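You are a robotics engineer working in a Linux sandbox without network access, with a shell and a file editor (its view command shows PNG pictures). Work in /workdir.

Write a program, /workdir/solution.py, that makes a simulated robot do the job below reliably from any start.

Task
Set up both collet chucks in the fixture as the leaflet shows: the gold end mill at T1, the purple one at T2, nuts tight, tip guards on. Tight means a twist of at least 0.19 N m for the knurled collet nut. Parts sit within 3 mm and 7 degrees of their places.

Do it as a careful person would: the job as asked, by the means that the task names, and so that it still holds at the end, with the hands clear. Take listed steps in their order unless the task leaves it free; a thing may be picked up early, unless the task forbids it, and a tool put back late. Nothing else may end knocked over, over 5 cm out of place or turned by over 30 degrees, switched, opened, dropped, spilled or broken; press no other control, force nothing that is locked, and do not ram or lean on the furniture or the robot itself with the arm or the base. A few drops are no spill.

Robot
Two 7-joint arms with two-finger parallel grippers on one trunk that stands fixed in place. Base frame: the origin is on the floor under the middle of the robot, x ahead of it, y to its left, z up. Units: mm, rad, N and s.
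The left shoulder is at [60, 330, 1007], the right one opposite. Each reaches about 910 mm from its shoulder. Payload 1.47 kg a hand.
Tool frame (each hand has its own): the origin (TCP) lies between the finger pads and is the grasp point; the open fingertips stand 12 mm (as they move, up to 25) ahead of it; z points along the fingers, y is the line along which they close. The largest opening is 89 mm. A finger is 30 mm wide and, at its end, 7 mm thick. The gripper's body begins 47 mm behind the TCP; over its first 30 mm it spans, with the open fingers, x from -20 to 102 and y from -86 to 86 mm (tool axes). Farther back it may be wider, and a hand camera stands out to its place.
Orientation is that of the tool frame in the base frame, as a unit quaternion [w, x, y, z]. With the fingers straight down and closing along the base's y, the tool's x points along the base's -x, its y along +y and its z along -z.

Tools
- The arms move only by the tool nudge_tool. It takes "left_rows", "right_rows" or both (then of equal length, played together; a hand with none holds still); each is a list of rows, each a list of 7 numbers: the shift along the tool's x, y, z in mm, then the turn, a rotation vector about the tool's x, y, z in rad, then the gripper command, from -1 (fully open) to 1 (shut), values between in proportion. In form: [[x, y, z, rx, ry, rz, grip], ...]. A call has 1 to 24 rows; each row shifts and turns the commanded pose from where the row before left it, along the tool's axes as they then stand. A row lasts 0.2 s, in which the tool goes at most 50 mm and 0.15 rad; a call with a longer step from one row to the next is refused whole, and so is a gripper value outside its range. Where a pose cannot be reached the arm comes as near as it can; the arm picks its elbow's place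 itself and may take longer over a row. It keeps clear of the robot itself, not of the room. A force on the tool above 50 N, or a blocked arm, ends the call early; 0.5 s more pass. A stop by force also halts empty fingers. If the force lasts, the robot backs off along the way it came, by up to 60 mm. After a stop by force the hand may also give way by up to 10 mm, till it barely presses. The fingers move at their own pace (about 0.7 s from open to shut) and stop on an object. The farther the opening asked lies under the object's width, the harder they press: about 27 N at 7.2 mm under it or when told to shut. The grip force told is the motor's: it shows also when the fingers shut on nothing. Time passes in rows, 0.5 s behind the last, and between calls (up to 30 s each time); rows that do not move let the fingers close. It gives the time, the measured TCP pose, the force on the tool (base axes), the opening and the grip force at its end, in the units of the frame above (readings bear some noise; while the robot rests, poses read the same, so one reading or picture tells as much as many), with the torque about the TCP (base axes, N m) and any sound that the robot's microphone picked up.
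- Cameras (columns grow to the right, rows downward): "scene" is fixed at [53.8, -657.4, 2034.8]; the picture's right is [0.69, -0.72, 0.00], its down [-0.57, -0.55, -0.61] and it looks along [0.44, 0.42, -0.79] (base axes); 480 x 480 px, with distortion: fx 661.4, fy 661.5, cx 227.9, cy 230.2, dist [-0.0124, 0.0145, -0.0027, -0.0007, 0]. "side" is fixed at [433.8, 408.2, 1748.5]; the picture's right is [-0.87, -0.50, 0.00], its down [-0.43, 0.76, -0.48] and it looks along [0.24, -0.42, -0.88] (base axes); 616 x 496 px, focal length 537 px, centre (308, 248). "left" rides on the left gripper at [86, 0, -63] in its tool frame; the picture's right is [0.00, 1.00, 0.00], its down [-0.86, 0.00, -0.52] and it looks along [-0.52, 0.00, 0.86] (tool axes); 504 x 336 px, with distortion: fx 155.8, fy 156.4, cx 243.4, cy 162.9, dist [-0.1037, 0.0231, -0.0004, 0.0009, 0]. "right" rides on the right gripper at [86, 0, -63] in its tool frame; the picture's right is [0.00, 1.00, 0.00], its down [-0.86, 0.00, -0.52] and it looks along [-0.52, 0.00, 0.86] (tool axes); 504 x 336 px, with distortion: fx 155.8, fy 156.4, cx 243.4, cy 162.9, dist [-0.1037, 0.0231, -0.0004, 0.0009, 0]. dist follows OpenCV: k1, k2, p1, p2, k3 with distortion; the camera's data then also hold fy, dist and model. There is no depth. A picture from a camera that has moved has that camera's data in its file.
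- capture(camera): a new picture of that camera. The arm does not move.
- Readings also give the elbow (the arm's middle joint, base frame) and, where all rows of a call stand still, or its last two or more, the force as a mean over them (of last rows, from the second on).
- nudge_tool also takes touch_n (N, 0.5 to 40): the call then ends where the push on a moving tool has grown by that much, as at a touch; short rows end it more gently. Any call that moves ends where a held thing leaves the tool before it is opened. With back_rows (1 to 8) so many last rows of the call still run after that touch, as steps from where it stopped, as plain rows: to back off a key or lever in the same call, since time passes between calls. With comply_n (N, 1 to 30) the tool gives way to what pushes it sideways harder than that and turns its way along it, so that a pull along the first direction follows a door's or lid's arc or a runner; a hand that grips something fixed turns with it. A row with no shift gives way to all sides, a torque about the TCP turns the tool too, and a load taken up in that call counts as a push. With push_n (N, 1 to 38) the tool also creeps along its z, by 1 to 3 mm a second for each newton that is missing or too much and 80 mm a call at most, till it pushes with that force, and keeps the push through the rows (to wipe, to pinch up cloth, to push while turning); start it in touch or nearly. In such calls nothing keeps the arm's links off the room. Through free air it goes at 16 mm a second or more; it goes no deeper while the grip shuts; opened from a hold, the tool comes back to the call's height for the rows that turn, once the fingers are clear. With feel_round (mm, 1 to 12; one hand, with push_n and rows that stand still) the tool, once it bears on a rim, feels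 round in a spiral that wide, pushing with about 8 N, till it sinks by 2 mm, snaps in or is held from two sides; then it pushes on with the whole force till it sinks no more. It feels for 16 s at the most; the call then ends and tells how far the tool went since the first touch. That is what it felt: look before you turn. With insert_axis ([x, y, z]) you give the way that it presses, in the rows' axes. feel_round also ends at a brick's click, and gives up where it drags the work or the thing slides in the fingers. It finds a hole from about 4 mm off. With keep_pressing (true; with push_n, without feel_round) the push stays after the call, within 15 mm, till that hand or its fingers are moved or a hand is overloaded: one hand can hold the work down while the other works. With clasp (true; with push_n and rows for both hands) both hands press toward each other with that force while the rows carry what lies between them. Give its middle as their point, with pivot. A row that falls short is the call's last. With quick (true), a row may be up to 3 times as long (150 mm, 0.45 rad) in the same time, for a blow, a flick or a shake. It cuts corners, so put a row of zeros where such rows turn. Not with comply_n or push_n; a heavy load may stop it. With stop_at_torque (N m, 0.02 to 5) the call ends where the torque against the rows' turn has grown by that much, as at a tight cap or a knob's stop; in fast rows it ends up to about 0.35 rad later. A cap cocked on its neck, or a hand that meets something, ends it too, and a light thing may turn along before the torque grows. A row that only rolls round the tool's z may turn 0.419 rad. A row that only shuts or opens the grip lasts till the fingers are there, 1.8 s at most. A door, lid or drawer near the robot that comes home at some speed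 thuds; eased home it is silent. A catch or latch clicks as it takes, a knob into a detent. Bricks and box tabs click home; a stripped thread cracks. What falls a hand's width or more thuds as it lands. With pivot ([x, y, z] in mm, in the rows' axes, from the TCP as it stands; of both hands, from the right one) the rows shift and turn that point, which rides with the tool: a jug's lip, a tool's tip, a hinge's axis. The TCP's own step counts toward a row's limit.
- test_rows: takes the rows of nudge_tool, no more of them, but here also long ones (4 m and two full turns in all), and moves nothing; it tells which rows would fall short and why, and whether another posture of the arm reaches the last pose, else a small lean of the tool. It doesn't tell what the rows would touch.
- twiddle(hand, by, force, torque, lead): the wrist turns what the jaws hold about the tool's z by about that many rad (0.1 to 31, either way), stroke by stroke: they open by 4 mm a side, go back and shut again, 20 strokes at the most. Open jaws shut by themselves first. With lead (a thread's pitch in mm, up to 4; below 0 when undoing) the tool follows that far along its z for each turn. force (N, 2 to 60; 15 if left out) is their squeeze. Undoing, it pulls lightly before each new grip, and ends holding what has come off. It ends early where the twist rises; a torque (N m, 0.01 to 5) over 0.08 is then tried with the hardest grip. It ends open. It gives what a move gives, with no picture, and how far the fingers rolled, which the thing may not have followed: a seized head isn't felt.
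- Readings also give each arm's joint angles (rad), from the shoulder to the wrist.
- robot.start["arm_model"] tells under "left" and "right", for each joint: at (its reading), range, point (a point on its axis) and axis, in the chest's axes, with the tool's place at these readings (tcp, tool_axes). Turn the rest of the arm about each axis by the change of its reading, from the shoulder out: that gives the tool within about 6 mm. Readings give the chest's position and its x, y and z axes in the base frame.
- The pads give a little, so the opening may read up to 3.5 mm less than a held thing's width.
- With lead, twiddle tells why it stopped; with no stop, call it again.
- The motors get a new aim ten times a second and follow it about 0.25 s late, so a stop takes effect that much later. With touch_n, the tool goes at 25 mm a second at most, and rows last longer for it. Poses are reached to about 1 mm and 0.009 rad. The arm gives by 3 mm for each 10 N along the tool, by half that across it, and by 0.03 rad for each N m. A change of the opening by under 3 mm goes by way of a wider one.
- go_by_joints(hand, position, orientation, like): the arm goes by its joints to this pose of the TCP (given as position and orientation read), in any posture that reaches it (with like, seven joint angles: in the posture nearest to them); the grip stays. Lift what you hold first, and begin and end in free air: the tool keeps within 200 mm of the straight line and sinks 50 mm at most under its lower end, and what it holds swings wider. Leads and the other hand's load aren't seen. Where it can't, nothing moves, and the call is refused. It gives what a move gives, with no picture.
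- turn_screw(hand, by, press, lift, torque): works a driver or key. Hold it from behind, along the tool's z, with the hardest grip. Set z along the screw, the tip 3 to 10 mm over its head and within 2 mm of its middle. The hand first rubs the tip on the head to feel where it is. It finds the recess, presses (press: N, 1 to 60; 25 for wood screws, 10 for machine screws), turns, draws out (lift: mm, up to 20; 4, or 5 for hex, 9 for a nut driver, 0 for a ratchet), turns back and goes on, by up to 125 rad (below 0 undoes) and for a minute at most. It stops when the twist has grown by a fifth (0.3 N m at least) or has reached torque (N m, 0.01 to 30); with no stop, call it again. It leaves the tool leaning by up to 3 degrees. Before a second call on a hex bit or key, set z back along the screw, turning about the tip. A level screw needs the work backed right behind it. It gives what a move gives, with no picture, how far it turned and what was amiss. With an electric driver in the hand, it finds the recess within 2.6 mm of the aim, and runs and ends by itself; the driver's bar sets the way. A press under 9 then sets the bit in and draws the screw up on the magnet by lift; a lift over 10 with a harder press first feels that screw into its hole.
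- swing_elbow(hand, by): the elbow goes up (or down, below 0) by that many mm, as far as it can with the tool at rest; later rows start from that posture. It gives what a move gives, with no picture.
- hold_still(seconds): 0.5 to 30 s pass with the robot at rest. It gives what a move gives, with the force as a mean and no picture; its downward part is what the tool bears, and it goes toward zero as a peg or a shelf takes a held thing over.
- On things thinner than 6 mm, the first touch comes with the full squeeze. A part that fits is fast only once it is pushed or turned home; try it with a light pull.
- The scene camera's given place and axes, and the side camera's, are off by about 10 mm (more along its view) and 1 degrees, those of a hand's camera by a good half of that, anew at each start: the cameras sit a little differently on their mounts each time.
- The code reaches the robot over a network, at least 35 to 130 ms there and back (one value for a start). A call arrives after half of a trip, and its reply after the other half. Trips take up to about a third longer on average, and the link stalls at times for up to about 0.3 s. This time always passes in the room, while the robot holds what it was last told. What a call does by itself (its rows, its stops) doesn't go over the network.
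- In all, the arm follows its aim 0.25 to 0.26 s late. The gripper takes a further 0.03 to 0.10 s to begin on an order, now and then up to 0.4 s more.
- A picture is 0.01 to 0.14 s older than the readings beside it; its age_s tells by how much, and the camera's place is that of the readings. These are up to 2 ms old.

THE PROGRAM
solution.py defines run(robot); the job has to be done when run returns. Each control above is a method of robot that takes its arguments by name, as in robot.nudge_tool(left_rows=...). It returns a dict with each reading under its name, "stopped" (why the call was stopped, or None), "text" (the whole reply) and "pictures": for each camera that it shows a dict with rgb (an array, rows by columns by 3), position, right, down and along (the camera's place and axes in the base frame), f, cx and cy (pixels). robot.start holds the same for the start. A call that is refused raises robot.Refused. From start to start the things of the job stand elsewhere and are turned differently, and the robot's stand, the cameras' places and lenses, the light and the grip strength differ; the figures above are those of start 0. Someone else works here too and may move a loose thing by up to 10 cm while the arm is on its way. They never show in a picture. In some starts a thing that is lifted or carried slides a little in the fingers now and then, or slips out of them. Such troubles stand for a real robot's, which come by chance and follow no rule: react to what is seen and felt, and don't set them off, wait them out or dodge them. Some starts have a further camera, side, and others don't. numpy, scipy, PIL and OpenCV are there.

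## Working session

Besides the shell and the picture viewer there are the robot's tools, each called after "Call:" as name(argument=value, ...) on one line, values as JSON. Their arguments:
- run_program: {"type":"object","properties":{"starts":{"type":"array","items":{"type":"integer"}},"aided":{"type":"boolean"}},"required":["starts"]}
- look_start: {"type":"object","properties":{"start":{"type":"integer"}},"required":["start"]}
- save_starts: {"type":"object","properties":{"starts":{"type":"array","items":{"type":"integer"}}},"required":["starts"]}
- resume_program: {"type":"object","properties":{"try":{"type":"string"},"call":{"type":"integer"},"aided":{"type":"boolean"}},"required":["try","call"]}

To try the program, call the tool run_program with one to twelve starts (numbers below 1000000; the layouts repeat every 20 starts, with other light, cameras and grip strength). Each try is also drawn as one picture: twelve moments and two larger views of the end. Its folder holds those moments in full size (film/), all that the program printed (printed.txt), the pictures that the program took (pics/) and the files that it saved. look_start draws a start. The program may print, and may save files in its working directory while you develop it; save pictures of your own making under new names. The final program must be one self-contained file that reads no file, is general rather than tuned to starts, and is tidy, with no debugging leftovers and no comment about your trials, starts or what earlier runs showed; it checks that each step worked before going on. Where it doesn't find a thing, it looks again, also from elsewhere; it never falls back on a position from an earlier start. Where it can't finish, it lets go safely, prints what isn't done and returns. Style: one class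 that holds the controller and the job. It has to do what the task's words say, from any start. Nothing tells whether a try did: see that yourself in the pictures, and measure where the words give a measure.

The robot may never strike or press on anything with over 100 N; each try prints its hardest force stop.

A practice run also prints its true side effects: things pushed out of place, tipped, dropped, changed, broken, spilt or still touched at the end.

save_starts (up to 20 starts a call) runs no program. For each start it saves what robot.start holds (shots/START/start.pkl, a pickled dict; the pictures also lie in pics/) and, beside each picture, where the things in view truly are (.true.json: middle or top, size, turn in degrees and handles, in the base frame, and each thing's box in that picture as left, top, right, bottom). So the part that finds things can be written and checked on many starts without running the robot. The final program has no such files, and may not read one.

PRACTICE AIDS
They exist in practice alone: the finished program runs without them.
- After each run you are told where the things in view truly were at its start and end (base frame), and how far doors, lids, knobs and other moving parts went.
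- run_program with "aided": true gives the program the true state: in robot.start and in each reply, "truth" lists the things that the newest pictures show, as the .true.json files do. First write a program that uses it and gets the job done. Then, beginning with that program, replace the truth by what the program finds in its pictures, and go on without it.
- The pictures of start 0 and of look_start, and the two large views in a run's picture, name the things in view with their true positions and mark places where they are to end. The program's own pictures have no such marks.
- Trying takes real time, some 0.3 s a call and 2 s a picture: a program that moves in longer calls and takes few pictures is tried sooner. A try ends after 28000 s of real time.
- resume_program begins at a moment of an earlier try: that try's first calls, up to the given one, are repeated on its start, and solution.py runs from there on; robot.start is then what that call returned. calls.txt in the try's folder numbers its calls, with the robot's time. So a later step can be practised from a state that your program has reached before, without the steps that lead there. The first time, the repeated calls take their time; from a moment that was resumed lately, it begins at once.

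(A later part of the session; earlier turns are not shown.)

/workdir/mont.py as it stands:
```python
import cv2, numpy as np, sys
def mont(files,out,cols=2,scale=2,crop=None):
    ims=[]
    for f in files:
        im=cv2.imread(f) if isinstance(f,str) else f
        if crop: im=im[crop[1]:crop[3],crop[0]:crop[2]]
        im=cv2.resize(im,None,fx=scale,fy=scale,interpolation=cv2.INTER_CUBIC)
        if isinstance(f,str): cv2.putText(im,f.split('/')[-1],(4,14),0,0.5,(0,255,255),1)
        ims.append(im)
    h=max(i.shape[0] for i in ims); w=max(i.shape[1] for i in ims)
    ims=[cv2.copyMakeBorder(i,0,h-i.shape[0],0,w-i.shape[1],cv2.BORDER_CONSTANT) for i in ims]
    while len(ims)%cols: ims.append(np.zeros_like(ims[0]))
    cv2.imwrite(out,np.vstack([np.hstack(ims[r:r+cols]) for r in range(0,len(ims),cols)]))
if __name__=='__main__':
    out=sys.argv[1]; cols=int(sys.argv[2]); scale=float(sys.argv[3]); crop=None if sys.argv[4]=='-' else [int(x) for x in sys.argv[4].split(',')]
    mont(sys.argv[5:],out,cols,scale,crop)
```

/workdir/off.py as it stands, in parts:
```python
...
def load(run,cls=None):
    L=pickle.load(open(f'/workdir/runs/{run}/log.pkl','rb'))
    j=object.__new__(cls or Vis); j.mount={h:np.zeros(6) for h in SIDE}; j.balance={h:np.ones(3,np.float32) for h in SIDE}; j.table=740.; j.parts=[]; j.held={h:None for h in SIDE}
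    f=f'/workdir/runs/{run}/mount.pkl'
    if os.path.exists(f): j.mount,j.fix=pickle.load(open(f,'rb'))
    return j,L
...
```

```bash
cd /workdir; cat aid.py; cat off.py; cat t11.py
```

```text
import pickle, traceback
from core import *
np.set_printoptions(precision=1,suppress=True,linewidth=200)
NAMES={'collet chuck':CHUCK,'knurled collet nut':NUT,'yellow ringed collet':COLLETS[0],'blue ringed collet':COLLETS[1],'gold coated end mill':MILLS[0],'purple coated end mill':MILLS[1],'yellow tip guard':GUARDS[0],'blue tip guard':GUARDS[1]}
k_skip=lambda k:False
class Part:
    def __init__(s,**k): s.__dict__.update(k)
class Aided(ChuckSetter):
    def __init__(s,r):
        super().__init__(r); s.log=[]; s.failed=set()
    def shot(s,h,tag):
        o=s.robot.capture(camera=h)
        s.log.append((tag,h,o['pictures'][h],{k:v for k,v in s.state.items() if k not in('pictures','truth')},o.get('truth')))
        return o['truth']
    def tpose(s,t):
        k=NAMES[t['name']]; R=spin(t['yaw'])[:3,:3]
        if t['tilt']>10: R=R@Rotation.from_euler('Y',t['tilt'],degrees=True).as_matrix()
        return frame(np.array(t['centre'])-R[:,2]*k.height/2,R)
    def absorb(s,T):
        for t in T:
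            if t['name'] in NAMES:
                k=NAMES[t['name']]; P=s.tpose(t); same=[p for p in s.parts if p.kind is k]
                d=[np.linalg.norm(p.pose[:3,3]-P[:3,3]) for p in same]
                if len(same)<(2 if k in (CHUCK,NUT) else 1) and min(d,default=99)>20: s.parts.append(Part(kind=k,pose=P,station=None,tilt=t['tilt']))
                elif k in (CHUCK,NUT):
                    free=[p for p in same if p.station is None and not any(np.linalg.norm(p.pose[:3,3]-s.tpose(u)[:3,3])<2 for u in T if u['name']==t['name'])]
                    if min(d)>=2 and free and not any(p.station is not None and dd<10 for p,dd in zip(same,d)):
                        p=min(free,key=lambda p:np.linalg.norm(p.pose[:3,3]-P[:3,3])); print('  CHANGED',k.name,p.pose[:3,3],'->',P[:3,3],t['yaw'],t['tilt'],s.state['t']); p.pose=P; p.tilt=t['tilt']
                    elif min(d)<2 and same[int(np.argmin(d))].station is None: same[int(np.argmin(d))].pose=P
                elif same[0].station is None:
                    if d[0]>2: print('  CHANGED',k.name,same[0].pose[:3,3],'->',P[:3,3],t['yaw'],t['tilt'],s.state['t'])
                    same[0].pose=P; same[0].tilt=t['tilt']
            elif 'stand' in t['name']:
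                new=(*t['centre'][:2],t['yaw'],t['size'][0]/2,t['size'][1]/2,0,t['foot_top_z'][1])
                if t['name'] in s.stands and np.abs(np.subtract(new,s.stands[t['name']])).max()>2: print('  CHANGED',t['name'],s.stands[t['name']],new,s.state['t'])
                s.stands[t['name']]=new
    def survey(s):
        s.table=740.
        for h in SIDE: s.sockets[h]=[frame([723.7,5.2,824])@spin(90),frame([723.7,-114.8,824])@spin(90)]
        s.absorb(s.robot.start['truth'])
        for h,sg in SIDE.items():
            s.absorb(s.shot(h,'home'))
            s.go(h,tool_at([560,-55+sg*250,960],0,30)); s.absorb(s.shot(h,'overview'))
            c=np.array([723.7,-54.8,824])
            for dy,dz,back,az,tilt in ((30,120,90,-20,32),(60,70,70,-50,30),(-30,70,70,-10,36),(60,70,70,15,28),(0,60,130,-25,50)):
                s.go(h,tool_at(c+[-back,sg*dy,dz],sg*az,tilt)); s.absorb(s.shot(h,'calib'))
            s.park(h)
    def choose(s,kind):
        c=[p for p in s.parts if p.kind is kind and p.station is None]
        c.sort(key=lambda p:(p.tilt>10,p.pose[1,3]))
        if not c or c[0].tilt>10: raise RuntimeError('%s lying/missing %s'%(kind.name,[p.pose[:3,3] for p in c]))
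        return c[0]
    def refine(s,h,part): s.absorb(s.shot(h,'refine '+part.kind.name))
    def tr(s,T,part,pos):
        c=[t for t in T if NAMES.get(t['name']) is part.kind]
        return min(c,key=lambda t:np.linalg.norm(np.array(t['centre'])-pos)) if c else None
    def check_hold(s,h,tag):
        part=s.held[h]; T=s.shot(h,tag+' '+part.kind.name); P=s.pose(h)@part.hold; pos=P[:3,3]+P[:3,2]*part.kind.height/2
        t=s.tr(T,part,pos)
        if t:
            e=np.array(t['centre'])-pos
            print('  hold',tag,part.kind.name,'err',e,'tool',s.pose(h)[:3,:3].T@e,'tilt',t['tilt'],'yaw',round(wrap(t['yaw']-heading(P[:3,0]))),'gap',s.gap(h),'SLID' if np.linalg.norm(e)>1.8 or t['tilt']>1 else '')
            if tag!='in' and np.linalg.norm(e)>1.2: part.hold[:3,3]+=s.pose(h)[:3,:3].T@e
    def note(s,h,tag,target):
        if 'turned' in tag and 'None' in tag: return
        e='' if target is None else (s.pose(h)@s.held[h].hold)[:3,3]-target[:3,3]
        print('  ',tag[:70],e,'F',s.force(h),s.state['t'])
    def inspect(s,h,part):
        T=s.shot(h,'placed '+part.kind.name); t=s.tr(T,part,part.pose[:3,3]+UP*part.kind.height/2)
        print('  PLACED',part.kind.name,t and (np.array(t['centre'])-part.pose[:3,3]-UP*part.kind.height/2,t['yaw'],t['tilt']),s.state['t'])
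    def plan_fit(s,part,station):
        p=super().plan_fit(part,station)
        print(part.kind.name,station,part.pose[:3,3],p.hand,'cost %.1f room %.0f az %.0f->%.0f tilt %.0f'%(p.cost,p.room,heading(p.grasp[:3,0]),heading(p.place[:3,0]),np.degrees(np.arccos(-p.grasp[2,2]))))
        return p
    def do(s,kind,station):
        if station in s.failed: return
        if k_skip(kind): return
        for k in range(4):
            try: return s.fit(kind,station)
            except Setback as e:
                h=[h for h in SIDE if s.held[h] is not None]
                print('  SETBACK',e,s.state['t'],[(s.pose(x)[:3,3],s.gap(x)) for x in h],[l for l in s.state['text'].split('\n') if 'heard' in l])
                if h and s.gap(h[0])>3 and 'left the tool' not in str(e): raise
                for x in h:
                    s.held[x]=None; s.set_opening(x,OPEN); s.absorb(s.shot(x,'dropped '+kind.name))
                    s.go(x,lift(max(1,970-s.aim[x][2,3]))@s.aim[x]); s.absorb(s.shot(x,'dropped '+kind.name)); s.absorb(s.robot.capture(camera='scene')['truth'])
            except RuntimeError as e:
                print('  GIVE UP',e)
                if kind is CHUCK: s.failed.add(station)
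                return
def run(robot):
    import sys; out=sys.stdout; sys.stdout=open('dev.txt','w',buffering=1)
    j=Aided(robot)
    try: j.run()
    except Exception: traceback.print_exc(file=__import__('sys').stdout)
    pickle.dump(j.log,open('log.pkl','wb')); sys.stdout=out
import pickle,glob,os,sys,time
from vis import *
from aid import NAMES
from mont import mont
np.set_printoptions(precision=2,suppress=True,linewidth=200)
def load(run,cls=None):
    L=pickle.load(open(f'/workdir/runs/{run}/log.pkl','rb'))
    j=object.__new__(cls or Vis); j.mount={h:np.zeros(6) for h in SIDE}; j.balance={h:np.ones(3,np.float32) for h in SIDE}; j.table=740.; j.parts=[]; j.held={h:None for h in SIDE}
    f=f'/workdir/runs/{run}/mount.pkl'
    if os.path.exists(f): j.mount,j.fix=pickle.load(open(f,'rb'))
    return j,L
def view(j,l):
    j.state=l[3]; v=j.make_view(l[1],l[2]); v.tag=l[0]; v.truth=l[4]; return v
RUNS=[os.path.basename(d) for d in sorted(glob.glob('/workdir/runs/013_*'))]+['012_start1']
from off import *
def T(L,name):
    return list({tuple(t['centre']):t for l in L[:14] for t in l[4] if t['name']==name}.values())
for run in RUNS:
    t0=time.time(); j,L=load(run); m=j.mount; j.mount={h:np.zeros(6) for h in SIDE}
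    V=[view(j,L[k]) for k in (1,8)]; f=j.find_fixture(V); j.mount=m
    o='%-8s fix %s %.0f q%.2f'%(run[9:],f.pose[:3,3]-[723.5,-54.8,740],heading(f.pose[:3,0]),f.quality)
    V=[view(j,L[k]) for k in (1,8,2,9,3,10,5,12,6,13)]
    known=[SimpleNamespace(kind=FIXTURE,pose=frame([723.3,-54.8,740])@spin(90))]
    c=[j.fit_shape(V[:4],LEAFLET.shape,frame([850,y,740])@spin(-90),(0,1,5),32,1,known) for y in (-200,-55,100)]; b=max(c,key=lambda s:s.score)
    t=T(L,'collet chuck leaflet')[0]; o+=' leaf %s %.0f q%.2f'%((apply(b.pose,np.array([0,96.5,0]))-t['centre'])[:2].round(),heading(b.pose[:3,0])-t['yaw'],b.quality)
    known.append(SimpleNamespace(kind=LEAFLET,pose=b.pose))
    for k,col in ((CHUCK_STAND,'dark'),(MILL_STAND,'white')):
        b=j.find_furnishing(k,V,col,known); t=T(L,k.name)[0]
        o+=' | %s %.0f q%.2f'%((b.pose[:3,3]-t['centre'])[:2].round(1),wrap(heading(b.pose[:3,0])-t['yaw'],180),b.quality)
        if k is CHUCK_STAND:
            for sg in (1,-1):
                s=j.fit_shape(V[0:10:2],CHUCK.top if hasattr(CHUCK,'top') else solid(cone(104, 118, 17, 17, 'bright'), (ring(13, 118), 'steel', 1)),b.pose@frame([45*sg,0,8]),(0,1),2)
                e=min([(s.pose[:3,3]-t['centre'])[:2] for t in T(L,'collet chuck')],key=np.linalg.norm); o+=' c%s q%.2f'%(e.round(1),s.quality)
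        known.append(SimpleNamespace(kind=k,pose=b.pose))
    print(o,'%.1fs'%(time.time()-t0))
```

View /workdir/start0/pics/000_scene.png

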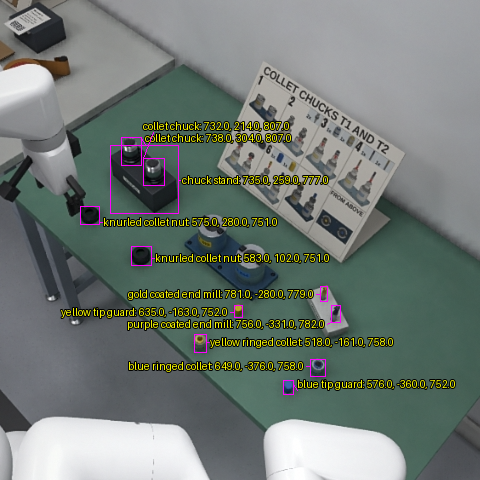

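```bash
cd /workdir; cat sheet.py mont.py t9.py t6.py; ls runs; ls shots | head -30; python3 -c "
import pickle
L=pickle.load(open('runs/013_start10/log.pkl','rb'))
for t in L[1][4]: print(t)
print(L[1][3].keys()); print(L[1][2].keys())
"; python3 sheet.py 013_start10 "1,8,2,3,4,5" 3 1
```

```text
import sys,pickle,cv2,numpy as np
from mont import mont
def sheet(run,sel=None,out='v/a.png',cols=3,scale=1.2,crop=None):
    L=pickle.load(open(f'runs/{run}/log.pkl','rb')); ims=[]
    for i,l in enumerate(L):
        if sel is not None and i not in sel: continue
        im=l[2]['rgb'][...,::-1].copy()
        if crop: im=im[crop[1]:crop[3],crop[0]:crop[2]]
        im=cv2.resize(im,None,fx=scale,fy=scale,interpolation=cv2.INTER_CUBIC)
        cv2.putText(im,f'{i} {l[0]} {l[1]}',(4,14),0,0.5,(0,255,255),1); ims.append(im)
    mont(ims,out,cols,1)
if __name__=='__main__':
    L=pickle.load(open(f'runs/{sys.argv[1]}/log.pkl','rb')); print([(i,l[0],l[1]) for i,l in enumerate(L)])
    sheet(sys.argv[1],eval(sys.argv[2]),cols=int(sys.argv[3]),scale=float(sys.argv[4]),crop=eval(sys.argv[5]) if len(sys.argv)>5 else None)
import cv2, numpy as np, sys
def mont(files,out,cols=2,scale=2,crop=None):
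    ims=[]
    for f in files:
        im=cv2.imread(f) if isinstance(f,str) else f
        if crop: im=im[crop[1]:crop[3],crop[0]:crop[2]]
        im=cv2.resize(im,None,fx=scale,fy=scale,interpolation=cv2.INTER_CUBIC)
        if isinstance(f,str): cv2.putText(im,f.split('/')[-1],(4,14),0,0.5,(0,255,255),1)
        ims.append(im)
    h=max(i.shape[0] for i in ims); w=max(i.shape[1] for i in ims)
    ims=[cv2.copyMakeBorder(i,0,h-i.shape[0],0,w-i.shape[1],cv2.BORDER_CONSTANT) for i in ims]
    while len(ims)%cols: ims.append(np.zeros_like(ims[0]))
    cv2.imwrite(out,np.vstack([np.hstack(ims[r:r+cols]) for r in range(0,len(ims),cols)]))
if __name__=='__main__':
    out=sys.argv[1]; cols=int(sys.argv[2]); scale=float(sys.argv[3]); crop=None if sys.argv[4]=='-' else [int(x) for x in sys.argv[4].split(',')]
    mont(sys.argv[5:],out,cols,scale,crop)
from off import *
E={}
rng=np.random.default_rng(0); t0=time.time()
for run in RUNS:
    j,L=load(run); n=0
    for i,l in enumerate(L):
        if l[0].startswith('refine'):
            n=n+1 if L[i-1][0]==l[0] else 0
            k=[k for k in NAMES.values() if k.name==l[0][7:]][0]
            if k is CHUCK: continue
            v=view(j,l); G=v.tool[:3,3]
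            t=min([t for t in l[4] if NAMES.get(t['name']) is k],key=lambda t:np.linalg.norm(t['centre']-G),default=None)
            if t is None or np.hypot(*(t['centre']-G)[:2])>25: continue
            P=frame([*t['centre'][:2],t['foot_top_z'][0]])
            s=j.fit_shape([v],k.shape,frame([*rng.uniform(-4,4,2),0])@P,(0,1))
            e=s.pose[:3,3]-P[:3,3]; a=heading(v.tool[:3,0]); e=spin(-a)[:3,:3]@e
            E.setdefault((k.name,min(n,2)),[]).append([*e[:2],s.quality,s.area])
for k,e in sorted(E.items()):
    e=np.array(e); print('%-16s %d n%2d'%(*k,len(e)),'mean',e[:,:2].mean(0),'sd',e[:,:2].std(0),'max',np.abs(e[:,:2]).max(0),'q',np.percentile(e[:,2],[0,50]),int(e[:,3].mean()))
print(time.time()-t0)
from off import *
for run in RUNS:
    j,L=load(run); j.mount={h:np.zeros(6) for h in SIDE}; fx={}
    for h,r in (('left',range(1,7)),('right',range(8,14))):
        t=time.time(); V=[view(j,L[k]) for k in r]
        fx[h],m=j.calibrate(h,V,np.array([720,-52,820,91.]))
        print(run,h,fx[h],'mad %.2f'%m,j.mount[h][:3],j.mount[h][3:]*1000,'%.1fs'%(time.time()-t))
    pickle.dump((j.mount,fx),open(f'runs/{run}/mount.pkl','wb'))
002_start2
003_start0
004_start0
005_start0
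006_start0
007_start1
007_start3
008_start3
009_start3
010_start3
011_start0
012_start1
013_start0
013_start10
013_start11
013_start12
013_start13
013_start2
013_start4
013_start5
013_start6
013_start7
013_start8
013_start9
014_start7
015_start10
0
1
10
11
12
13
14
15
16
17
18
19
2
3
4
5
6
7
8
9
{'name': 'collet chuck', 'centre': [674.0, 300.0, 807.0], 'size': [47.0, 50.0, 118.0], 'yaw': 0.0, 'tilt': 0, 'foot_top_z': [748.0, 866.0]}
{'name': 'yellow ringed collet', 'centre': [640.0, -202.0, 758.0], 'size': [26.0, 26.0, 36.0], 'yaw': 75.0, 'tilt': 0, 'foot_top_z': [740.0, 776.0]}
{'name': 'gold coated end mill', 'centre': [734.0, -326.0, 779.0], 'size': [10.0, 10.0, 66.0], 'yaw': 112.0, 'tilt': 0, 'foot_top_z': [746.0, 812.0]}
{'name': 'yellow tip guard', 'centre': [538.0, -319.0, 752.0], 'size': [17.0, 17.0, 25.0], 'yaw': 98.0, 'tilt': 0, 'foot_top_z': [740.0, 765.0]}
{'name': 'collet chuck', 'centre': [716.0, 220.0, 807.0], 'size': [47.0, 50.0, 118.0], 'yaw': 42.0, 'tilt': 0, 'foot_top_z': [748.0, 866.0]}
{'name': 'blue ringed collet', 'centre': [639.0, -405.0, 758.0], 'size': [26.0, 26.0, 36.0], 'yaw': 61.0, 'tilt': 0, 'foot_top_z': [740.0, 776.0]}
{'name': 'purple coated end mill', 'centre': [755.0, -378.0, 782.0], 'size': [12.0, 12.0, 73.0], 'yaw': 152.0, 'tilt': 0, 'foot_top_z': [746.0, 819.0]}
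{'name': 'blue tip guard', 'centre': [517.0, -251.0, 752.0], 'size': [19.0, 19.0, 25.0], 'yaw': 100.0, 'tilt': 0, 'foot_top_z': [740.0, 765.0]}
{'name': 'knurled collet nut', 'centre': [577.0, 98.0, 751.0], 'size': [45.0, 45.0, 22.0], 'yaw': 122.0, 'tilt': 0, 'foot_top_z': [740.0, 762.0]}
{'name': 'knurled collet nut', 'centre': [577.0, 203.0, 751.0], 'size': [45.0, 45.0, 22.0], 'yaw': 67.0, 'tilt': 0, 'foot_top_z': [740.0, 762.0]}
{'name': 'chuck stand', 'centre': [695.0, 260.0, 777.0], 'size': [170.0, 76.0, 74.0], 'yaw': -62.0, 'tilt': 0, 'foot_top_z': [740.0, 814.0]}
{'name': 'end mill stand', 'centre': [744.0, -352.0, 755.0], 'size': [110.0, 50.0, 30.0], 'yaw': -68.0, 'tilt': 0, 'foot_top_z': [740.0, 770.0]}
{'name': 'collet chuck leaflet', 'centre': [883.0, -2.0, 873.0], 'size': [420.0, 193.0, 265.0], 'yaw': -91.0, 'tilt': 0, 'foot_top_z': [740.0, 1005.0]}
dict_keys(['stopped', 'text', 't', 'left_position', 'left_orientation', 'left_wrist_force', 'left_moment', 'left_finger_gap', 'left_grasp_force', 'left_joint angles', 'left_elbow', 'right_position', 'right_orientation', 'right_wrist_force', 'right_moment', 'right_finger_gap', 'right_grasp_force', 'right_joint angles', 'right_elbow', "left joints allow a turn about the tool's z of", 'chest position', 'chest axes'])
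dict_keys(['position', 'right', 'down', 'along', 'f', 'cx', 'cy', 'fy', 'dist', 'model', 'age_s', 'rgb'])
[(0, 'home', 'left'), (1, 'overview', 'left'), (2, 'calib', 'left'), (3, 'calib', 'left'), (4, 'calib', 'left'), (5, 'calib', 'left'), (6, 'calib', 'left'), (7, 'home', 'right'), (8, 'overview', 'right'), (9, 'calib', 'right'), (10, 'calib', 'right'), (11, 'calib', 'right'), (12, 'calib', 'right'), (13, 'calib', 'right'), (14, 'refine chuck', 'left'), (15, 'refine chuck', 'left'), (16, 'refine chuck', 'left'), (17, 'closed chuck', 'left'), (18, 'lifted chuck', 'left'), (19, 'over chuck', 'left'), (20, 'in chuck', 'left'), (21, 'placed chuck', 'left'), (22, 'refine chuck', 'left'), (23, 'refine chuck', 'left'), (24, 'refine chuck', 'left'), (25, 'closed chuck', 'left'), (26, 'lifted chuck', 'left'), (27, 'over chuck', 'left'), (28, 'in chuck', 'left'), (29, 'placed chuck', 'left'), (30, 'refine yellow collet', 'right'), (31, 'refine yellow collet', 'right'), (32, 'refine yellow collet', 'right'), (33, 'closed yellow collet', 'right'), (34, 'lifted yellow collet', 'right'), (35, 'over yellow collet', 'right'), (36, 'in yellow collet', 'right'), (37, 'placed yellow collet', 'right'), (38, 'refine blue collet', 'right'), (39, 'refine blue collet', 'right'), (40, 'refine blue collet', 'right'), (41, 'closed blue collet', 'right'), (42, 'lifted blue collet', 'right'), (43, 'over blue collet', 'right'), (44, 'in blue collet', 'right'), (45, 'placed blue collet', 'right'), (46, 'refine gold end mill', 'right'), (47, 'refine gold end mill', 'right'), (48, 'refine gold end mill', 'right'), (49, 'closed gold end mill', 'right'), (50, 'lifted gold end mill', 'right'), (51, 'over gold end mill', 'right'), (52, 'in gold end mill', 'right'), (53, 'placed gold end mill', 'right'), (54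, 'refine purple end mill', 'right'), (55, 'refine purple end mill', 'right'), (56, 'refine purple end mill', 'right'), (57, 'closed purple end mill', 'right'), (58, 'lifted purple end mill', 'right'), (59, 'over purple end mill', 'right'), (60, 'in purple end mill', 'right'), (61, 'placed purple end mill', 'right'), (62, 'refine nut', 'right'), (63, 'refine nut', 'right'), (64, 'refine nut', 'right'), (65, 'closed nut', 'right'), (66, 'lifted nut', 'right'), (67, 'over nut', 'right'), (68, 'in nut', 'right'), (69, 'placed nut', 'right'), (70, 'refine nut', 'left'), (71, 'refine nut', 'left'), (72, 'refine nut', 'left'), (73, 'closed nut', 'left'), (74, 'lifted nut', 'left'), (75, 'over nut', 'left'), (76, 'in nut', 'left'), (77, 'placed nut', 'left'), (78, 'refine yellow guard', 'right'), (79, 'refine yellow guard', 'right'), (80, 'refine yellow guard', 'right'), (81, 'closed yellow guard', 'right'), (82, 'lifted yellow guard', 'right'), (83, 'over yellow guard', 'right'), (84, 'in yellow guard', 'right'), (85, 'placed yellow guard', 'right'), (86, 'refine blue guard', 'right'), (87, 'refine blue guard', 'right'), (88, 'refine blue guard', 'right'), (89, 'closed blue guard', 'right'), (90, 'lifted blue guard', 'right'), (91, 'over blue guard', 'right'), (92, 'in blue guard', 'right'), (93, 'placed blue guard', 'right')]
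```

View /workdir/v/a.png

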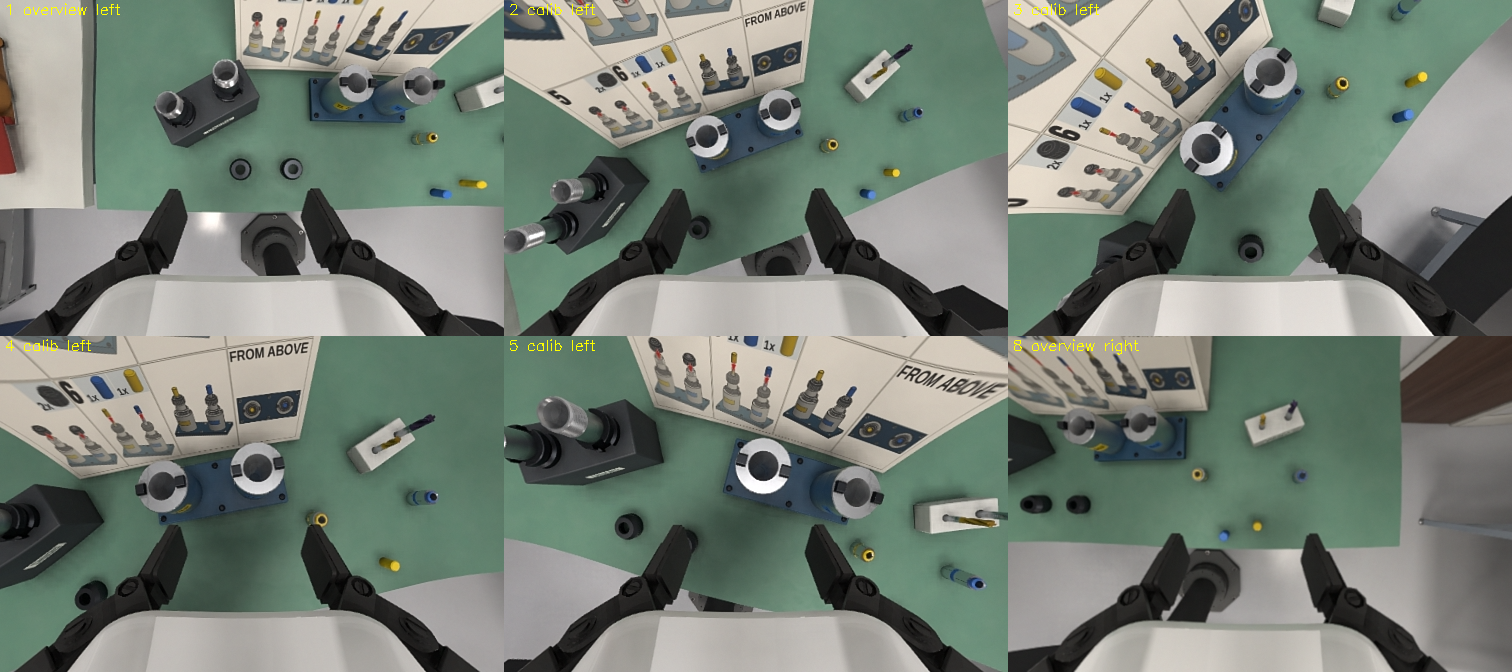

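```bash
cd /workdir; python3 - <<'E'
import json,glob,numpy as np
from collections import defaultdict
D=defaultdict(list)
for s in range(20):
    seen={}
    for f in glob.glob(f'shots/{s}/pics/*.true.json'):
        T=json.load(open(f))
        T=T if isinstance(T,list) else T.get('things',T)
        for t in T:
            seen[(t['name'],tuple(t['centre']))]=t
    print(s,' '.join('%s(%d,%d)'%(''.join(w[0] for w in n.split()),c[0],c[1])+('/%d'%t['yaw'] if 'stand' in n or 'leaf' in n else '') for (n,c),t in sorted(seen.items()) if n!='collet chuck' and 'end mill'!=n[-8:]))
E
```

```text
0 brc(649,-376) btg(576,-360) cs(735,259)/-93 kcn(575,280) kcn(583,102) yrc(518,-161) ytg(635,-163)
1 brc(606,-288) btg(595,-339) kcn(529,232) kcn(569,105) yrc(657,-188) ytg(605,-226)
2 brc(636,-255) btg(546,-389) bcrbf(583,1005) ems(711,-292)/-89 kcn(564,253) kcn(626,42) rtg(717,774) yrc(623,-201) ytg(572,-297)
3 brc(560,-229) btg(650,-251) kcn(535,288) kcn(583,134) yrc(576,-183) ytg(538,-290)
4 brc(655,-365) btg(673,-237) kcn(525,108) kcn(547,281) yrc(653,-303) ytg(587,-200)
5 brc(722,-407) btg(526,-326) kcn(542,47) kcn(542,285) yrc(633,-184) ytg(579,-305)
6 brc(701,-409) btg(585,-410) cs(687,195)/-80 kcn(551,39) kcn(571,308) yrc(592,-176) ytg(620,-313)
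7 brc(658,-338) btg(569,-376) kcn(540,42) kcn(580,278) yrc(607,-204) ytg(606,-312)
8 brc(682,-386) btg(520,-327) cs(711,190)/-73 kcn(544,166) kcn(545,269) yrc(584,-164) ytg(622,-254)
9 brc(707,-412) btg(621,-236) cs(685,189)/-109 kcn(536,276) kcn(573,176) yrc(579,-213) ytg(653,-288)
10 brc(639,-405) btg(517,-251) cs(695,260)/-62 kcn(577,98) kcn(577,203) yrc(640,-202) ytg(538,-319)
11 brc(607,-245) btg(534,-398) ems(701,-371)/-88 kcn(539,74) kcn(591,310) yrc(687,-223) ytg(579,-338)
12 brc(645,-247) btg(580,-374) kcn(533,124) kcn(581,192) yrc(545,-166) ytg(590,-239)
13 brc(719,-220) btg(640,-336) cs(676,183)/-106 kcn(546,152) kcn(552,285) yrc(661,-195) ytg(601,-341)
14 brc(668,-257) btg(618,-295) ems(736,-388)/-118 kcn(564,183) kcn(608,53) yrc(574,-166) ytg(621,-207)
15 brc(733,-366) btg(641,-283) kcn(564,110) kcn(703,128) yrc(566,-199) ytg(635,-214)
16 brc(701,-392) btg(658,-231) bcrbf(583,1005) kcn(600,69) kcn(696,133) rtg(717,774) yrc(550,-171) ytg(592,-234)
17 brc(518,-267) btg(671,-248) cs(734,241)/-109 kcn(543,157) kcn(543,239) yrc(720,-263) ytg(648,-293)
18 brc(681,-397) btg(625,-363) cs(724,240)/-92 ems(723,-304)/-124 kcn(553,264) kcn(612,70) yrc(580,-176) ytg(541,-283)
19 brc(623,-382) btg(685,-382) kcn(552,274) kcn(600,99) yrc(624,-234) ytg(526,-316)
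```

```bash
cd /workdir; python3 sheet.py 013_start10 "6,13,14,16,19,21,37,53,69" 3 1.6 "(90,20,400,270)" >/dev/null; grep -n -i "twist" runs/012_start1/printed.txt runs/012_start1/dev.txt 2>/dev/null | cut -c1-220 | head -30
```

```text
runs/012_start1/printed.txt:53:   twist 0.01  F [ 0.7  1.4 -0.1] 330.7
runs/012_start1/printed.txt:54:   twist 0.04  F [0.4 0.2 0.6] 332.1
runs/012_start1/printed.txt:55:   twist 0.05  F [-1.5  0.9  0.2] 333.5
runs/012_start1/printed.txt:56:   twist 0.24  F [-1.7  0.3  0. ] 334.9
runs/012_start1/printed.txt:57:   twist 0.35  F [-0.2 -0.2 -0.2] 337.1
runs/012_start1/printed.txt:67:   twist 0.02  F [-0.9  0.6  0. ] 482.2
runs/012_start1/printed.txt:68:   twist 0.03  F [-0.4  0.1 -0.1] 483.6
runs/012_start1/printed.txt:69:   twist 0.04  F [-0.3  0.3  0. ] 485.8
runs/012_start1/printed.txt:70:   twist 0.18  F [-0.6 -0.1 -1.2] 487.2
runs/012_start1/printed.txt:71:   twist 0.36  F [-1.2 -0.7 -0.8] 488.6
```

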